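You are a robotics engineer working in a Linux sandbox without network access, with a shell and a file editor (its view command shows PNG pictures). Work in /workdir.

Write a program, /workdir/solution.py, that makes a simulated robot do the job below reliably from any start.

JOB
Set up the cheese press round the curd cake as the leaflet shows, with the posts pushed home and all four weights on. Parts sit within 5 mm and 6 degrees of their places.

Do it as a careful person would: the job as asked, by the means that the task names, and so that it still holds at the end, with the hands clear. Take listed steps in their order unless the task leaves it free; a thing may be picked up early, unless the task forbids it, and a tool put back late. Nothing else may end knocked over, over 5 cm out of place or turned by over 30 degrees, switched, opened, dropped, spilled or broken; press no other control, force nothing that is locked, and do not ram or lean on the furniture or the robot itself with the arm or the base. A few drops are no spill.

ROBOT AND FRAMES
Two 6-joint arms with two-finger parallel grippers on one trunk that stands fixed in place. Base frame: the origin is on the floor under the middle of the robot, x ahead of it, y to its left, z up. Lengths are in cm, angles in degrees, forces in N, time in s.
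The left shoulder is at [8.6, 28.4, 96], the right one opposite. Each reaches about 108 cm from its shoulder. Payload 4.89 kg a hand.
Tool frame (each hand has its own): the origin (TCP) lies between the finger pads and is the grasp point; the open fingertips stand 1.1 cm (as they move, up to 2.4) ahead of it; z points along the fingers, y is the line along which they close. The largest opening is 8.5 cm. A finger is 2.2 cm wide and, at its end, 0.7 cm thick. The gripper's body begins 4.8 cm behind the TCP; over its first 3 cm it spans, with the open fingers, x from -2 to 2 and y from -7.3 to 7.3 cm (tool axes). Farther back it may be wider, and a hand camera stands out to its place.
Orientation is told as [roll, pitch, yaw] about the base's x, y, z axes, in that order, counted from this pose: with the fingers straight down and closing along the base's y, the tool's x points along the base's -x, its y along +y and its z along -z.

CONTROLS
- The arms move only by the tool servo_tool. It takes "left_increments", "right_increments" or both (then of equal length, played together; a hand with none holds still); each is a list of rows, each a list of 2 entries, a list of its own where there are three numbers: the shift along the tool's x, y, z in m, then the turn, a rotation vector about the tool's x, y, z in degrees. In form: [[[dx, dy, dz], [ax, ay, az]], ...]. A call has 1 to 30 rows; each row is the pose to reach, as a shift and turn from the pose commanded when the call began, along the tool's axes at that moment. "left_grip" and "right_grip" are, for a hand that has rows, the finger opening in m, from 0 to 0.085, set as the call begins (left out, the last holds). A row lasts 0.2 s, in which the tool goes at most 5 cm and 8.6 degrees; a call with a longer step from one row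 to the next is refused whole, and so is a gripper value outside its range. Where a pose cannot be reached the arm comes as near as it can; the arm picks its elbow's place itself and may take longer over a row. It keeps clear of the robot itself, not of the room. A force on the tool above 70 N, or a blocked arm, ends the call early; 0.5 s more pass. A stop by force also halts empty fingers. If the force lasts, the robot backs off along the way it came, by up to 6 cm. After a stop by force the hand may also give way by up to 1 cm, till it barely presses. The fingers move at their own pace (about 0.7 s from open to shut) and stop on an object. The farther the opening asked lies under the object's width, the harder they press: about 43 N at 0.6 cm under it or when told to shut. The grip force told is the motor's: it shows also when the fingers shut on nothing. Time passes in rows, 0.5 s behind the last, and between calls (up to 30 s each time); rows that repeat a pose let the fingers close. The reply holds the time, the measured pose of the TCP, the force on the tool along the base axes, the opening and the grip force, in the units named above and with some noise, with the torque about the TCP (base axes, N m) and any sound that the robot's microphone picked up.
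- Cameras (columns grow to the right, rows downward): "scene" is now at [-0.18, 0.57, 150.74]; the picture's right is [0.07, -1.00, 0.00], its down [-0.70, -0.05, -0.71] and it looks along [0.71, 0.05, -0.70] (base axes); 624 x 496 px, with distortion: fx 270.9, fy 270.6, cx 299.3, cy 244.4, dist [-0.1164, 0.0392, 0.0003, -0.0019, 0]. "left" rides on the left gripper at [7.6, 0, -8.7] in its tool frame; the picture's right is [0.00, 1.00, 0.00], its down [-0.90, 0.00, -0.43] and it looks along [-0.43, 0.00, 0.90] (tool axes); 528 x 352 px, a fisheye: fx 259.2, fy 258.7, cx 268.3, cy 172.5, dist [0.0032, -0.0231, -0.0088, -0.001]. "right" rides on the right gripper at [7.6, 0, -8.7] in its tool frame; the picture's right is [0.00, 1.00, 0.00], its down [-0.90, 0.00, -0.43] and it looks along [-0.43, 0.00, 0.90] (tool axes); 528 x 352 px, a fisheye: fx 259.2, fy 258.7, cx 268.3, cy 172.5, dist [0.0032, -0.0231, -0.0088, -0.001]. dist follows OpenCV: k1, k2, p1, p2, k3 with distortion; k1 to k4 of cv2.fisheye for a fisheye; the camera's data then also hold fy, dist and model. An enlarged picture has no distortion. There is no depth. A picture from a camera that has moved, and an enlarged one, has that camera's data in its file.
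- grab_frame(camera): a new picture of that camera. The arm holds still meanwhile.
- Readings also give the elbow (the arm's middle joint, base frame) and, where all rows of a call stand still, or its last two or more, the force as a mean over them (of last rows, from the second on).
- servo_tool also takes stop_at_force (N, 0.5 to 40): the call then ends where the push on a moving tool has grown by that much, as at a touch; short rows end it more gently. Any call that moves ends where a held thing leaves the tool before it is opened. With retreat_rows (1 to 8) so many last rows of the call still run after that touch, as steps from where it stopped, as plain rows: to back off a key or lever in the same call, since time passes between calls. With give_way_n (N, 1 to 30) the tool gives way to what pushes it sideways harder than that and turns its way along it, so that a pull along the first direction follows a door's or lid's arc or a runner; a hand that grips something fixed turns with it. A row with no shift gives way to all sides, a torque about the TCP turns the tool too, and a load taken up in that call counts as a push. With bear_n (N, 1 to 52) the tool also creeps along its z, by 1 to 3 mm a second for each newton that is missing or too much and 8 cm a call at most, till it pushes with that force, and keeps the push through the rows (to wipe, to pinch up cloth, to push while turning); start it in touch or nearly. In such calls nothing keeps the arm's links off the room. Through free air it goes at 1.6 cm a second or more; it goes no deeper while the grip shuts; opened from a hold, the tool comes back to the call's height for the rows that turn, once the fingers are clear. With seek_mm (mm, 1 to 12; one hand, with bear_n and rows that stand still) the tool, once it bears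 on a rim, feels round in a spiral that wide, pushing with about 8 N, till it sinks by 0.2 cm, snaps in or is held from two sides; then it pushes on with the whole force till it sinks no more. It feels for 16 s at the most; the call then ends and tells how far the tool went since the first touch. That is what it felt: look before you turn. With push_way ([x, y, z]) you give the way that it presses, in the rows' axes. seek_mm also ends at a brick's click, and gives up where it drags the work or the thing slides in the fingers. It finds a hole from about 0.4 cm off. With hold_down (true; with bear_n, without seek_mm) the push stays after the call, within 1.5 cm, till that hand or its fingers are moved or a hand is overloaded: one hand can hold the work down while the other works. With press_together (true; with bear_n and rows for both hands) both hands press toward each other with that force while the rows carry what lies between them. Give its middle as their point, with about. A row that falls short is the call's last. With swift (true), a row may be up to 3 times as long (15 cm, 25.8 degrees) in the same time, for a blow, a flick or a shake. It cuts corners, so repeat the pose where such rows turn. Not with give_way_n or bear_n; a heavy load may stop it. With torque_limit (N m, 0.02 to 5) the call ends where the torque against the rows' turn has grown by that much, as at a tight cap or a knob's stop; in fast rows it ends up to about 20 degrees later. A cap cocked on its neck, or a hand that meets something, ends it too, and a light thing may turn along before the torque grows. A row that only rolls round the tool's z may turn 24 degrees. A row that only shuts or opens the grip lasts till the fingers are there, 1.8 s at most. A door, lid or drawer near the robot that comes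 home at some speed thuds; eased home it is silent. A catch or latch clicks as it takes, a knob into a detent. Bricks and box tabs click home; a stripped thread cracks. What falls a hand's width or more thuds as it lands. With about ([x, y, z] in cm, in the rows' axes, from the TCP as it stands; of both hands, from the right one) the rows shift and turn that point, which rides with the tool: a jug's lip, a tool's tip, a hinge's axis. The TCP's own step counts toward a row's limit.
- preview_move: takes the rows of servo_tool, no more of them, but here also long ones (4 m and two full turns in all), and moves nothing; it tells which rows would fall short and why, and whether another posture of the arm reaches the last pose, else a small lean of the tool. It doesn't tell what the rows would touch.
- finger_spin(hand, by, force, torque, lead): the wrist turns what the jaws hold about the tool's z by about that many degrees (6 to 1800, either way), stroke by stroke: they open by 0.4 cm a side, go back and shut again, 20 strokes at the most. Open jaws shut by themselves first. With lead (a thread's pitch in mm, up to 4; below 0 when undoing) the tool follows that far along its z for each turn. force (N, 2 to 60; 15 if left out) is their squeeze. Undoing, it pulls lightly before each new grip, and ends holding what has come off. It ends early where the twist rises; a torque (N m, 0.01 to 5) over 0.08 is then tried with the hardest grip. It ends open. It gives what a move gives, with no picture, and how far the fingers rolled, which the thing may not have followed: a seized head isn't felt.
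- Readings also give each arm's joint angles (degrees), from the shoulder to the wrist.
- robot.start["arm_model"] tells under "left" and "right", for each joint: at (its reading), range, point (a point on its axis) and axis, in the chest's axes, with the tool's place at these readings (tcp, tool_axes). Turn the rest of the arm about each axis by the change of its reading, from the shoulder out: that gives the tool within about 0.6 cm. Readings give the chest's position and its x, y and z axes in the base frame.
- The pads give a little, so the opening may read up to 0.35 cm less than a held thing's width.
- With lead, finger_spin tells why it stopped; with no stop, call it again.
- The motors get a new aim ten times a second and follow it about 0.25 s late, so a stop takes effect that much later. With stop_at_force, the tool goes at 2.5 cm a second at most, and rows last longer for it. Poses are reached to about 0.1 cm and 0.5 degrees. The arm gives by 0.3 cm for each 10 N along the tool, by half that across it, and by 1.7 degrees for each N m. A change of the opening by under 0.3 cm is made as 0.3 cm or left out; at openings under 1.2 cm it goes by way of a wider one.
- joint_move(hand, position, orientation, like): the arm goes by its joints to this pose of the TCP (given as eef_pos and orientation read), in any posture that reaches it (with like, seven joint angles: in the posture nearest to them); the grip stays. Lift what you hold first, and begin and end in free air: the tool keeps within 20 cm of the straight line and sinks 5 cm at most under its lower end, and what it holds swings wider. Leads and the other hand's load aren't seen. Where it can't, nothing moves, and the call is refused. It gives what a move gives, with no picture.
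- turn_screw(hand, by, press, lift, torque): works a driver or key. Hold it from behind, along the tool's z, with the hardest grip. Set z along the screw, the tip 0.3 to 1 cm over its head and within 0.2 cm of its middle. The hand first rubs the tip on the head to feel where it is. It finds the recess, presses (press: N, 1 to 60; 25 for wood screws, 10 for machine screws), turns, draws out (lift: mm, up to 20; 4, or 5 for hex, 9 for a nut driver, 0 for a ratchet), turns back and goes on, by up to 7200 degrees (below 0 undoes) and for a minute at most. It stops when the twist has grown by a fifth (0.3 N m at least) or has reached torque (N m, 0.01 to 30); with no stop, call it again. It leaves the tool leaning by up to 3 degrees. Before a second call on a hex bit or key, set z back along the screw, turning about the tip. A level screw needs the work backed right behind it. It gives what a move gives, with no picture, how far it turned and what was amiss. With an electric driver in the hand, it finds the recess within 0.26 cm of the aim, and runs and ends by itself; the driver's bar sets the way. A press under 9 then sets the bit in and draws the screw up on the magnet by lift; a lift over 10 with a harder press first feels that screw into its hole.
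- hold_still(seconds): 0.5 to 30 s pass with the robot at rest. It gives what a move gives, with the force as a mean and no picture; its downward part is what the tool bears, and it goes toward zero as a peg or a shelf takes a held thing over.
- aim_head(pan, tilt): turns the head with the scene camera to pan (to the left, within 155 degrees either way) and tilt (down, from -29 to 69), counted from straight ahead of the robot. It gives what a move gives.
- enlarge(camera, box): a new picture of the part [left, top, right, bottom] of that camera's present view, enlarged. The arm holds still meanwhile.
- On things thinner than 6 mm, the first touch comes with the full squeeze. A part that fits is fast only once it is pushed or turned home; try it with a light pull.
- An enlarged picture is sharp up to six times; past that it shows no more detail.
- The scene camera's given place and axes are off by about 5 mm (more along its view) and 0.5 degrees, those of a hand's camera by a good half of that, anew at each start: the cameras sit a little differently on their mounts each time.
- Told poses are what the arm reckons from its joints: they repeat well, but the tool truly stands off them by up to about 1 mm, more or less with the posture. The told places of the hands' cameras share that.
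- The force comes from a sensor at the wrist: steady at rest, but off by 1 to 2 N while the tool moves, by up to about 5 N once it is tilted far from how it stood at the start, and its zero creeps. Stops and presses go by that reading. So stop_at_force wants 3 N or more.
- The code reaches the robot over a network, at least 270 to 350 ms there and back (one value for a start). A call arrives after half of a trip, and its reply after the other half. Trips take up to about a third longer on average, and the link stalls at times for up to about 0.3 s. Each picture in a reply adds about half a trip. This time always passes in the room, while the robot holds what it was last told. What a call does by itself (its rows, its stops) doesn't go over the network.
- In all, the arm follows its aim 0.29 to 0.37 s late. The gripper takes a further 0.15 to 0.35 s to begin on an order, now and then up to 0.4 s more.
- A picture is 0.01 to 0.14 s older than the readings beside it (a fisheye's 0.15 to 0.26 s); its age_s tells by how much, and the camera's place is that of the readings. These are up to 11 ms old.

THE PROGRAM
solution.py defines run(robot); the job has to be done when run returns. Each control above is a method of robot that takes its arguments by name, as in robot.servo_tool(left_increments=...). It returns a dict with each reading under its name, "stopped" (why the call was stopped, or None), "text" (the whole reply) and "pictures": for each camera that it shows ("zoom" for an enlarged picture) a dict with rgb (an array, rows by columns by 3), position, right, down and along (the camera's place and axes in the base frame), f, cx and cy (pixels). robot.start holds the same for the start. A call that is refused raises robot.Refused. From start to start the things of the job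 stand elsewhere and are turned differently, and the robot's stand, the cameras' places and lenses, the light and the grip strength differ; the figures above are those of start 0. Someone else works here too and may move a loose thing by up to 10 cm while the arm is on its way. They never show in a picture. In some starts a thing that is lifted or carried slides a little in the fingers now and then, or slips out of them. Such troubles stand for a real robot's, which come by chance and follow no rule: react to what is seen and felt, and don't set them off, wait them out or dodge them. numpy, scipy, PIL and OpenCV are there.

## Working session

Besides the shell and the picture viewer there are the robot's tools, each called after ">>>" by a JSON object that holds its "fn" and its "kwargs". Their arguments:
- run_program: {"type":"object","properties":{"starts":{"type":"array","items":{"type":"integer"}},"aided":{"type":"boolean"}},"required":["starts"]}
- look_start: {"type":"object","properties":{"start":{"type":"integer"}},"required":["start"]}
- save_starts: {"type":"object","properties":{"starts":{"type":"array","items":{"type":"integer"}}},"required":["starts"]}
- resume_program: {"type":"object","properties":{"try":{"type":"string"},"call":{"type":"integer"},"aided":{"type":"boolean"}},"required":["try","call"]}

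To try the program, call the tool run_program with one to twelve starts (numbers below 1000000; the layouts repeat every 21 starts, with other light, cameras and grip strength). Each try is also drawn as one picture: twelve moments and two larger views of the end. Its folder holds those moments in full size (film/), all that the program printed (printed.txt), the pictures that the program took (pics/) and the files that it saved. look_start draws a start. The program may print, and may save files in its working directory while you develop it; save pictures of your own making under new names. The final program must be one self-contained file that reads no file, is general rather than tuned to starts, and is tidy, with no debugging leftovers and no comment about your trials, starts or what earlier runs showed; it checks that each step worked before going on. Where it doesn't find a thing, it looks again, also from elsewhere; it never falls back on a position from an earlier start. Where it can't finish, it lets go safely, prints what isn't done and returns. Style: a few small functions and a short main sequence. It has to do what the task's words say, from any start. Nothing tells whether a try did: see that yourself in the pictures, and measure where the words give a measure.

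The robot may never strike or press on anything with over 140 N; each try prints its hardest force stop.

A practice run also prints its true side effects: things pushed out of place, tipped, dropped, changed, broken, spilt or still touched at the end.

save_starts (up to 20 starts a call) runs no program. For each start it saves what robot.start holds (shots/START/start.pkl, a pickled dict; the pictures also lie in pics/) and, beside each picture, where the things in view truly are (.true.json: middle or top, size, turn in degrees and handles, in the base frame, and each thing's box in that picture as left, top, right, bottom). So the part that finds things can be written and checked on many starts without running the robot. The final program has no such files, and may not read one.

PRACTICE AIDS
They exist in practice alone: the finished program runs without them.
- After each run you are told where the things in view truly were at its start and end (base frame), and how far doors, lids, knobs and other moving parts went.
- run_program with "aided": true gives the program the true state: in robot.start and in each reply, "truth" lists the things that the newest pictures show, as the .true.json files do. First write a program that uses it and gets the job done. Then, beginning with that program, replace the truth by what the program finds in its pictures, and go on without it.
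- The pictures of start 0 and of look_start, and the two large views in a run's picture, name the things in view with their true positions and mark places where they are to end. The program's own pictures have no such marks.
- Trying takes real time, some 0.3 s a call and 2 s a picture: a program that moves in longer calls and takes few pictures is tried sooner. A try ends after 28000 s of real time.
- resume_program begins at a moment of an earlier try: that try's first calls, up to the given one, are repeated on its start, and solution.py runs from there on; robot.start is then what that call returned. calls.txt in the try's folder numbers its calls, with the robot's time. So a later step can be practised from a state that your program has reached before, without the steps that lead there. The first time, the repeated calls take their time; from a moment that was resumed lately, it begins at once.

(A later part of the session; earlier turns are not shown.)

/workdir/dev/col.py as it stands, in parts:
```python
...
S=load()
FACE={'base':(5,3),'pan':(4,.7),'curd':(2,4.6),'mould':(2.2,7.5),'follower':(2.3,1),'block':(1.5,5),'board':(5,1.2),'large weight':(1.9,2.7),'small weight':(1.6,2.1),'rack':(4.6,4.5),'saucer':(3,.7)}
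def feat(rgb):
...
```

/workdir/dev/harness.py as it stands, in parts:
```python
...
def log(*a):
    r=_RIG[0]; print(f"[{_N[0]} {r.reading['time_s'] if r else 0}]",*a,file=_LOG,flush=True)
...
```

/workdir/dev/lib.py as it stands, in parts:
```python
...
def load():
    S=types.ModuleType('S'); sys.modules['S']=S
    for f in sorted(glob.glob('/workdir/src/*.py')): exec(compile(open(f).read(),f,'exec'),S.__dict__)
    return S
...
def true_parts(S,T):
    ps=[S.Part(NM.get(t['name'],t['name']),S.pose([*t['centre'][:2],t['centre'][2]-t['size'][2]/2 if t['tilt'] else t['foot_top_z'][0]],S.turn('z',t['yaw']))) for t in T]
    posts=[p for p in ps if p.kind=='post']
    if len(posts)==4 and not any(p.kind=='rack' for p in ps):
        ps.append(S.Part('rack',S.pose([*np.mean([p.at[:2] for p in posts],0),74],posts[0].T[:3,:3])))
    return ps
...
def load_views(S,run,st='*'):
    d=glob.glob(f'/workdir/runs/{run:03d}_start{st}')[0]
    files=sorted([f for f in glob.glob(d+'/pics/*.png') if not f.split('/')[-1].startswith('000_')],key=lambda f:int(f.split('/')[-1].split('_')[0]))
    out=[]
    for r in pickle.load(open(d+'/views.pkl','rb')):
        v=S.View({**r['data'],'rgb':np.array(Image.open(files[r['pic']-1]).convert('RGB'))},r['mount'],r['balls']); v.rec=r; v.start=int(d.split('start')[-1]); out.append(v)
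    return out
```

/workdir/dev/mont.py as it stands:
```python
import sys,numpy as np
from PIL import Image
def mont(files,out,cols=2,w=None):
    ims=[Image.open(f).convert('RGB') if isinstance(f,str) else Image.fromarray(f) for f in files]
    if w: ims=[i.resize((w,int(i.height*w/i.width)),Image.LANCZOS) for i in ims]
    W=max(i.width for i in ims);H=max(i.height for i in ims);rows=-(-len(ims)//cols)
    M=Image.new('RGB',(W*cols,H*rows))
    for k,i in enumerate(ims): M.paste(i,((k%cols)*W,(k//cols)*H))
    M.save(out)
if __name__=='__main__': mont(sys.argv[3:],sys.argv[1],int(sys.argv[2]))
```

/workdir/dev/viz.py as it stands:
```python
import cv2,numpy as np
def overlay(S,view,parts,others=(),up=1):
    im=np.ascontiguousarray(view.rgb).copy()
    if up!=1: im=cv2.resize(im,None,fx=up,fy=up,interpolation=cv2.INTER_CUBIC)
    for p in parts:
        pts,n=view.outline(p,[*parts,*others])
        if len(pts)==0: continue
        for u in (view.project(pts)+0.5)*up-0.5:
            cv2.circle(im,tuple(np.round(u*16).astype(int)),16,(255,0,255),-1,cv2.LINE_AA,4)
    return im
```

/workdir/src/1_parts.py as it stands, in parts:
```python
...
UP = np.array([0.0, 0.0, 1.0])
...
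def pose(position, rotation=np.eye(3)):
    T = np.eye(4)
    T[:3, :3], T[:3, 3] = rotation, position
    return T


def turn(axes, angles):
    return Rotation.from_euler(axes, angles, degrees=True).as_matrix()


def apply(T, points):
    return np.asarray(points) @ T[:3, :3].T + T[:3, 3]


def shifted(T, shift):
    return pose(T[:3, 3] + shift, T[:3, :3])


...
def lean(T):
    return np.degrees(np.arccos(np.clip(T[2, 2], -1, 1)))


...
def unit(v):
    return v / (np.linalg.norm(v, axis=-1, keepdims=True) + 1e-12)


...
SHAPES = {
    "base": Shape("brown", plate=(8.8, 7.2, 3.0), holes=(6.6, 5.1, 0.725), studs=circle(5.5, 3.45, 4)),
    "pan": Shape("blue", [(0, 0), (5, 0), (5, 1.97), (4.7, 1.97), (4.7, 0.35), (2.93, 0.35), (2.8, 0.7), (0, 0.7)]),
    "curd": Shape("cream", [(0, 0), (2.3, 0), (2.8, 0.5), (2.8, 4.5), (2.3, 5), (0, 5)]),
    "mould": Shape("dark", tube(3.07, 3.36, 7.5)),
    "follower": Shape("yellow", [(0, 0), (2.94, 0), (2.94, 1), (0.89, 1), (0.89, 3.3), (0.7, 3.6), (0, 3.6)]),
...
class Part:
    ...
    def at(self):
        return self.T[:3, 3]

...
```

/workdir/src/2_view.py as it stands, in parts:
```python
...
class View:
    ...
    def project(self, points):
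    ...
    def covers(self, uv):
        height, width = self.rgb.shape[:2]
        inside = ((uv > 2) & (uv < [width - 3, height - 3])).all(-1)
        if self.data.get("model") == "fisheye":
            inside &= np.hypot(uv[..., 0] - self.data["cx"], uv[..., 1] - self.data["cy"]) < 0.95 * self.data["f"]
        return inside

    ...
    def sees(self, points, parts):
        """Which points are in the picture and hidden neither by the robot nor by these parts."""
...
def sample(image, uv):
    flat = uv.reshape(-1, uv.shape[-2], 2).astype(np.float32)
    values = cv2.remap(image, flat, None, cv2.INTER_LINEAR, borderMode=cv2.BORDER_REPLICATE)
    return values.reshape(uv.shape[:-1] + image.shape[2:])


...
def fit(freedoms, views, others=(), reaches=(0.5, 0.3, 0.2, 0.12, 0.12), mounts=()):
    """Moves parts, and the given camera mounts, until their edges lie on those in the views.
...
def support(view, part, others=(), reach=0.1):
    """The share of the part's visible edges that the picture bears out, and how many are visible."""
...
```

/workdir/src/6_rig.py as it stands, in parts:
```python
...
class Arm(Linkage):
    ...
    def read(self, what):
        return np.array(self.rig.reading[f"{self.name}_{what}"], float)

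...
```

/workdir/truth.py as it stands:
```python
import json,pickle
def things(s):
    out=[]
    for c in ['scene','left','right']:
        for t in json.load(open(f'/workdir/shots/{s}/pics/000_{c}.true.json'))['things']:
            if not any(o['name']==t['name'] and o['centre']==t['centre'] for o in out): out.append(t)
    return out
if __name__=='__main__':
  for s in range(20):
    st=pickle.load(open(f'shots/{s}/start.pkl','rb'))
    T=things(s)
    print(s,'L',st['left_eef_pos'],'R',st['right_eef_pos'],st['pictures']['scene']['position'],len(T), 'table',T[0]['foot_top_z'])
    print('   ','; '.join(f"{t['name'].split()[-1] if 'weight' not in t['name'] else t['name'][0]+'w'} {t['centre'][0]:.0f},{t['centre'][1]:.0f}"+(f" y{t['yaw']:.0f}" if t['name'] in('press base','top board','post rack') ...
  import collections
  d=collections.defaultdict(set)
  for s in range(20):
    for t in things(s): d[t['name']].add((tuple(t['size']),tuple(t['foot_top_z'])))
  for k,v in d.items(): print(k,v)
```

View /workdir/pics/m.png

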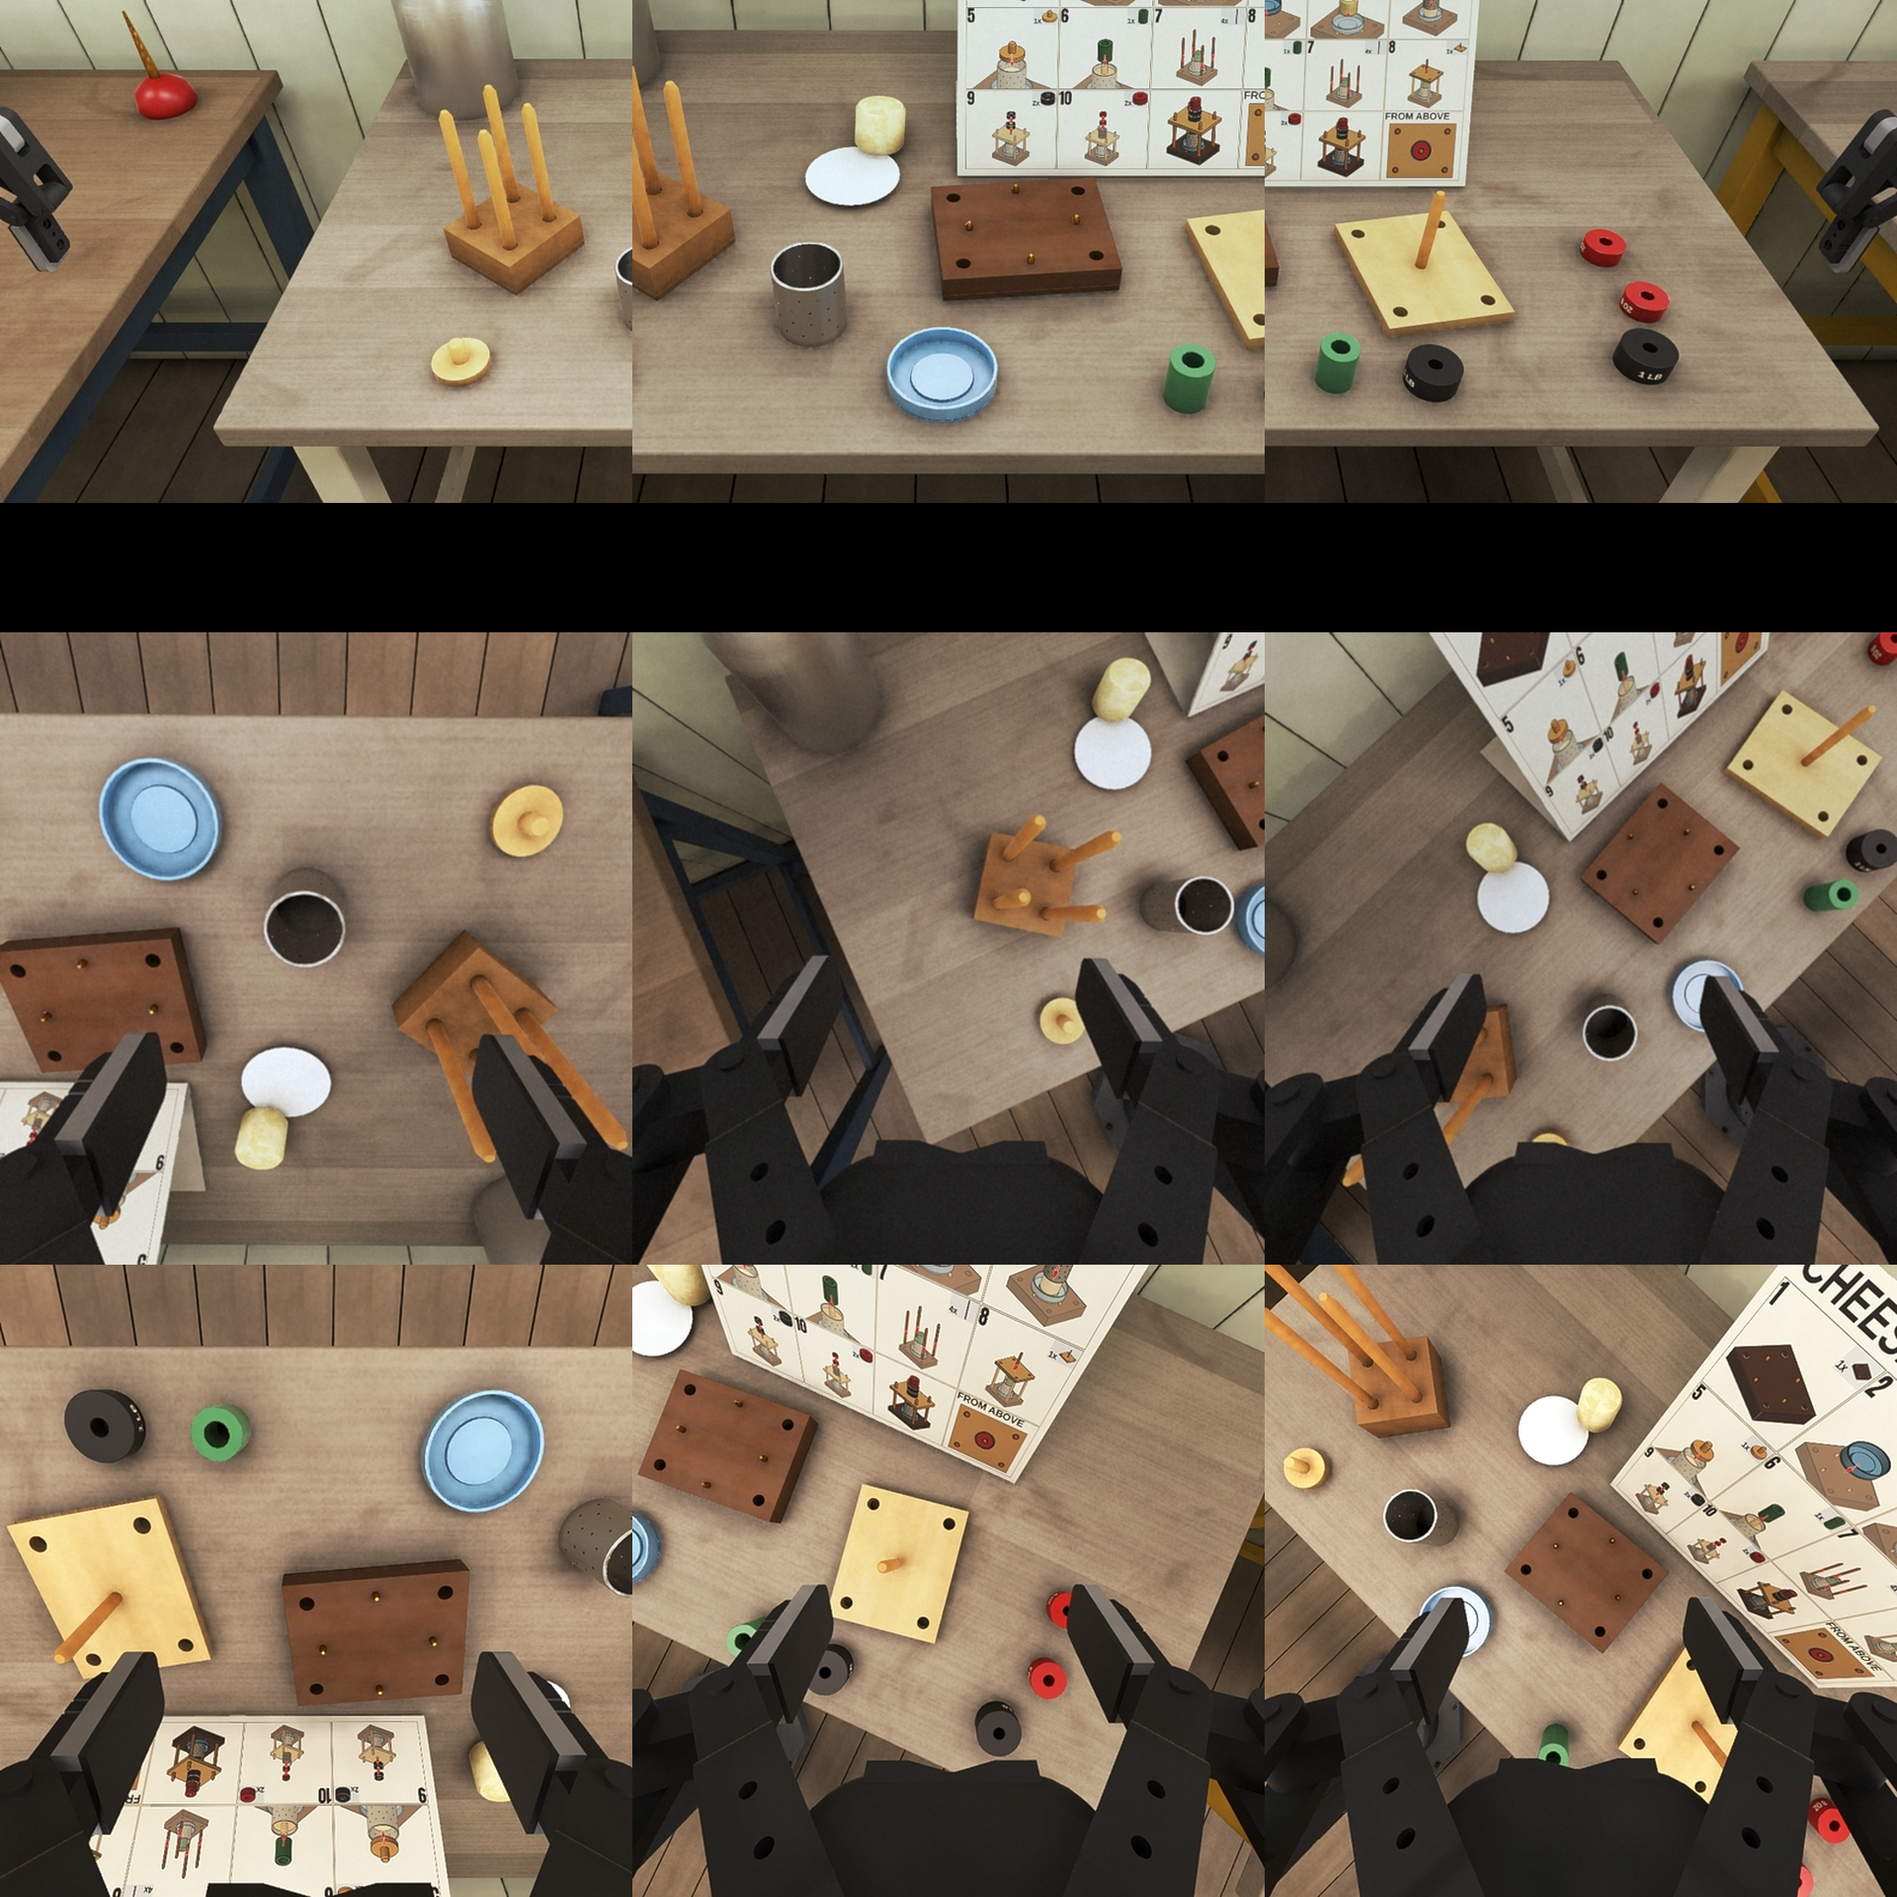

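```bash
cd /workdir && cat > src/3_find.py <<'EOF'
# ---------------------------------------------------------------- finding things

# Bounds of log red/green, log green/blue and log brightness, against the table top's.
COLOURS = {"brown": ((0.15, 0.0, -1.3), (0.55, 0.35, -0.2)), "orange": ((0.1, 0.18, -0.8), (0.5, 0.6, 0.3)),
           "yellow": ((-0.16, 0.07, -0.2), (0.2, 0.55, 0.7)), "cream": ((-0.22, -0.12, 0.05), (0.05, 0.35, 0.9)),
           "white": ((-0.3, -0.32, 0.15), (-0.05, -0.03, 1.0)), "blue": ((-0.8, -0.6, -0.6), (-0.15, -0.17, 0.6)),
           "green": ((-1.0, -0.02, -1.2), (-0.28, 0.55, 0.3)), "red": ((0.3, -0.45, -1.3), (2.2, 0.12, 0.2)),
           "dark": ((-0.22, -0.32, -2.5), (0.14, 0.15, -0.38))}
WORK_AREA = np.array([[58, -66], [114, 66]])


def table_spots(height, step, area=WORK_AREA):
    x, y = np.meshgrid(*(np.arange(low, high, step) for low, high in area.T))
    return np.c_[x.ravel(), y.ravel(), np.full(x.size, height)]


def colour_match(view, colour, table, known):
    """1 where the picture has this colour, else 0; 0.3 where a known thing shows."""
    image = np.log(cv2.GaussianBlur(view.rgb, (0, 0), 0.8) + 8.0) @ [[1, 0, 1 / 3], [-1, 1, 1 / 3], [0, -1, 1 / 3]]
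    spots = table_spots(table, 2.0, WORK_AREA * [0.9, 0.9] + [8, 0])
    image -= np.median(sample(image, view.project(spots[view.sees(spots, ())])), axis=0)
    match = cv2.inRange(image, *COLOURS[colour]).astype(np.float32) / 255
    for part in known:
        outline = view.project(apply(part.T, part.shape.skin()))
        if view.covers(outline).any():
            cv2.fillConvexPoly(match, cv2.convexHull(np.clip(outline, -3000, 3000).astype(np.int32)), 0.3)
    return match


def resting_poses(kind):
    """How a thing may stand on the table, at the origin."""
    shape = SHAPES[kind]
    if kind == "leaflet":
        return [pose(13 * UP, turn("yz", [-58, yaw])) for yaw in range(-30, 31, 6)]
    return [pose([0, 0, 0], turn("z", yaw)) for yaw in (range(0, 180, 12) if shape.plate else [0])]


def colour_guesses(view, kind, table, known, count):
    """The poses at which the thing's outline is best filled with its colour, with their scores."""
    shape = SHAPES[kind]
    match = colour_match(view, shape.colour, table, known)
    skin = shape.skin()
    middle = skin.mean(0)
    inner, outer = middle + 0.8 * (skin - middle), skin + unit(skin - middle) * (1 + shape.extent / 6)
    rests = resting_poses(kind)
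    spots = table_spots(table, max(0.5, shape.extent / 12), WORK_AREA + [[0, 0], [12 * (kind == "leaflet"), 0]])
    uv = view.project(spots + apply(rests[0], middle))
    spots = spots[view.covers(uv)]
    spots = spots[sample(match, view.project(spots[:, None] + apply(rests[0], inner[::5]))).mean(1) > 0.4]
    if not len(spots):
        return []
    scores = np.array([sum(weight * sample(match, view.project(spots[:, None] + apply(rest, points))).mean(1)
                           for weight, points in ((1, inner), (-0.7, outer))) for rest in rests])
    guesses = []
    while len(guesses) < count and scores.max() > 0.2:
        rest, spot = np.unravel_index(scores.argmax(), scores.shape)
        guesses.append((scores.max(), shifted(rests[rest], spots[spot])))
        scores[:, np.linalg.norm(spots - spots[spot], axis=1) < 0.8 * shape.extent] = 0
    return guesses


def find(kind, views, table, known):
    """The thing of this kind, other than the known ones, that the views bear out best, or None."""
    best, found = 0.0, None
    for view in views:
        for score, T in colour_guesses(view, kind, table, known, 3):
            part = Part(kind, T)
            fit({part: (4 * (kind in ("curd", "leaflet")), 8, 1, 0.2)}, [view], known, (1.2, 0.8, 0.5, 0.3, 0.2))
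            share, count = support(view, part, known, 0.15)
            worth = share * score * count / (count + 20)
            if DEBUG: print('     ',kind,views.index(view),part.at,round(score,2),round(share,2),count,round(worth,2))
            if share > 0.5 and worth > best:
                best, found = worth, part
    return found

DEBUG=False
EOF
python3 - <<'EOF'
import re
p='/workdir/src/2_view.py'; s=open(p).read()
s=s.replace("""    flat = uv.reshape(-1, uv.shape[-2], 2).astype(np.float32)
""","""    flat = uv.reshape(-1, uv.shape[-2], 2).astype(np.float32)
""")
open(p,'w').write(s)
EOF
cat > dev/dettest.py <<'EOF'
from lib import *
import time
S=load()
run=int(sys.argv[1]); S.DEBUG=len(sys.argv)==3
ims=[]
for s in map(int,sys.argv[2:]):
    vs=load_views(S,run,s)[:3]; tp=true_parts(S,things(s%21)); known=[]; out=[]; t0=time.time()
    for kind in ['leaflet','base','rack','board','pan','saucer','block','small weight','small weight','mould','large weight','large weight','follower','curd']:
        p=S.find(kind,vs,74,known)
        if p is None: out.append(kind+':NONE'); continue
        known.append(p)
        if kind=='rack': known+=[S.Part('post',p.T@S.pose([*h,.8])) for h in p.shape.holes]
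        c=[np.linalg.norm(q.at-p.at) for q in tp if q.kind==kind]
        out.append(f"{kind[:2]}:{min(c):.1f}" if c else f"{kind[:2]}:{p.at.round()}/{S.lean(p.T):.0f}")
    print(s,' '.join(out),round(time.time()-t0))
    ims+=[overlay(S,v,known) for v in vs]
mont(ims,'pics/m.png',3)
EOF
python3 dev/dettest.py 6 0 6 8 14 15 17
```

```text
0 leaflet:NONE ba:0.6 ra:1.7 bo:0.7 pa:0.4 sa:[86. 27. 74.]/0 bl:0.4 sm:0.4 sm:0.4 mould:NONE la:0.5 la:0.6 fo:0.4 cu:0.6 5
6 le:[105. -21.  87.]/59 ba:1.1 ra:1.3 bo:1.2 pa:0.9 sa:[99. 11. 74.]/0 bl:1.1 sm:1.4 sm:1.2 mo:1.3 la:1.0 la:1.0 fo:1.2 cu:2.5 5
8 le:[113.   4.  87.]/59 ba:0.2 rack:NONE board:NONE pa:0.1 sa:[86. 17. 74.]/0 bl:0.2 sm:0.4 sm:0.3 mo:0.2 la:0.2 la:0.2 fo:0.2 curd:NONE 4
14 le:[110.  10.  87.]/64 ba:1.9 ra:1.1 bo:1.3 pa:1.1 sa:0.9 bl:0.8 sm:1.9 sm:1.7 mo:39.5 la:1.1 la:1.3 fo:0.9 cu:1.0 5
15 leaflet:NONE ba:0.9 ra:2.0 board:NONE pa:1.7 sa:[88. 27. 74.]/0 bl:1.4 sm:1.7 sm:1.5 mo:1.9 la:1.1 la:1.4 fo:1.6 cu:3.1 4
17 le:[111.   4.  87.]/58 ba:1.0 ra:0.9 bo:2.1 pa:0.8 sa:[94. 23. 74.]/0 bl:1.3 sm:1.3 sm:1.6 mo:1.2 la:1.1 la:0.9 fo:1.0 curd:NONE 5
```

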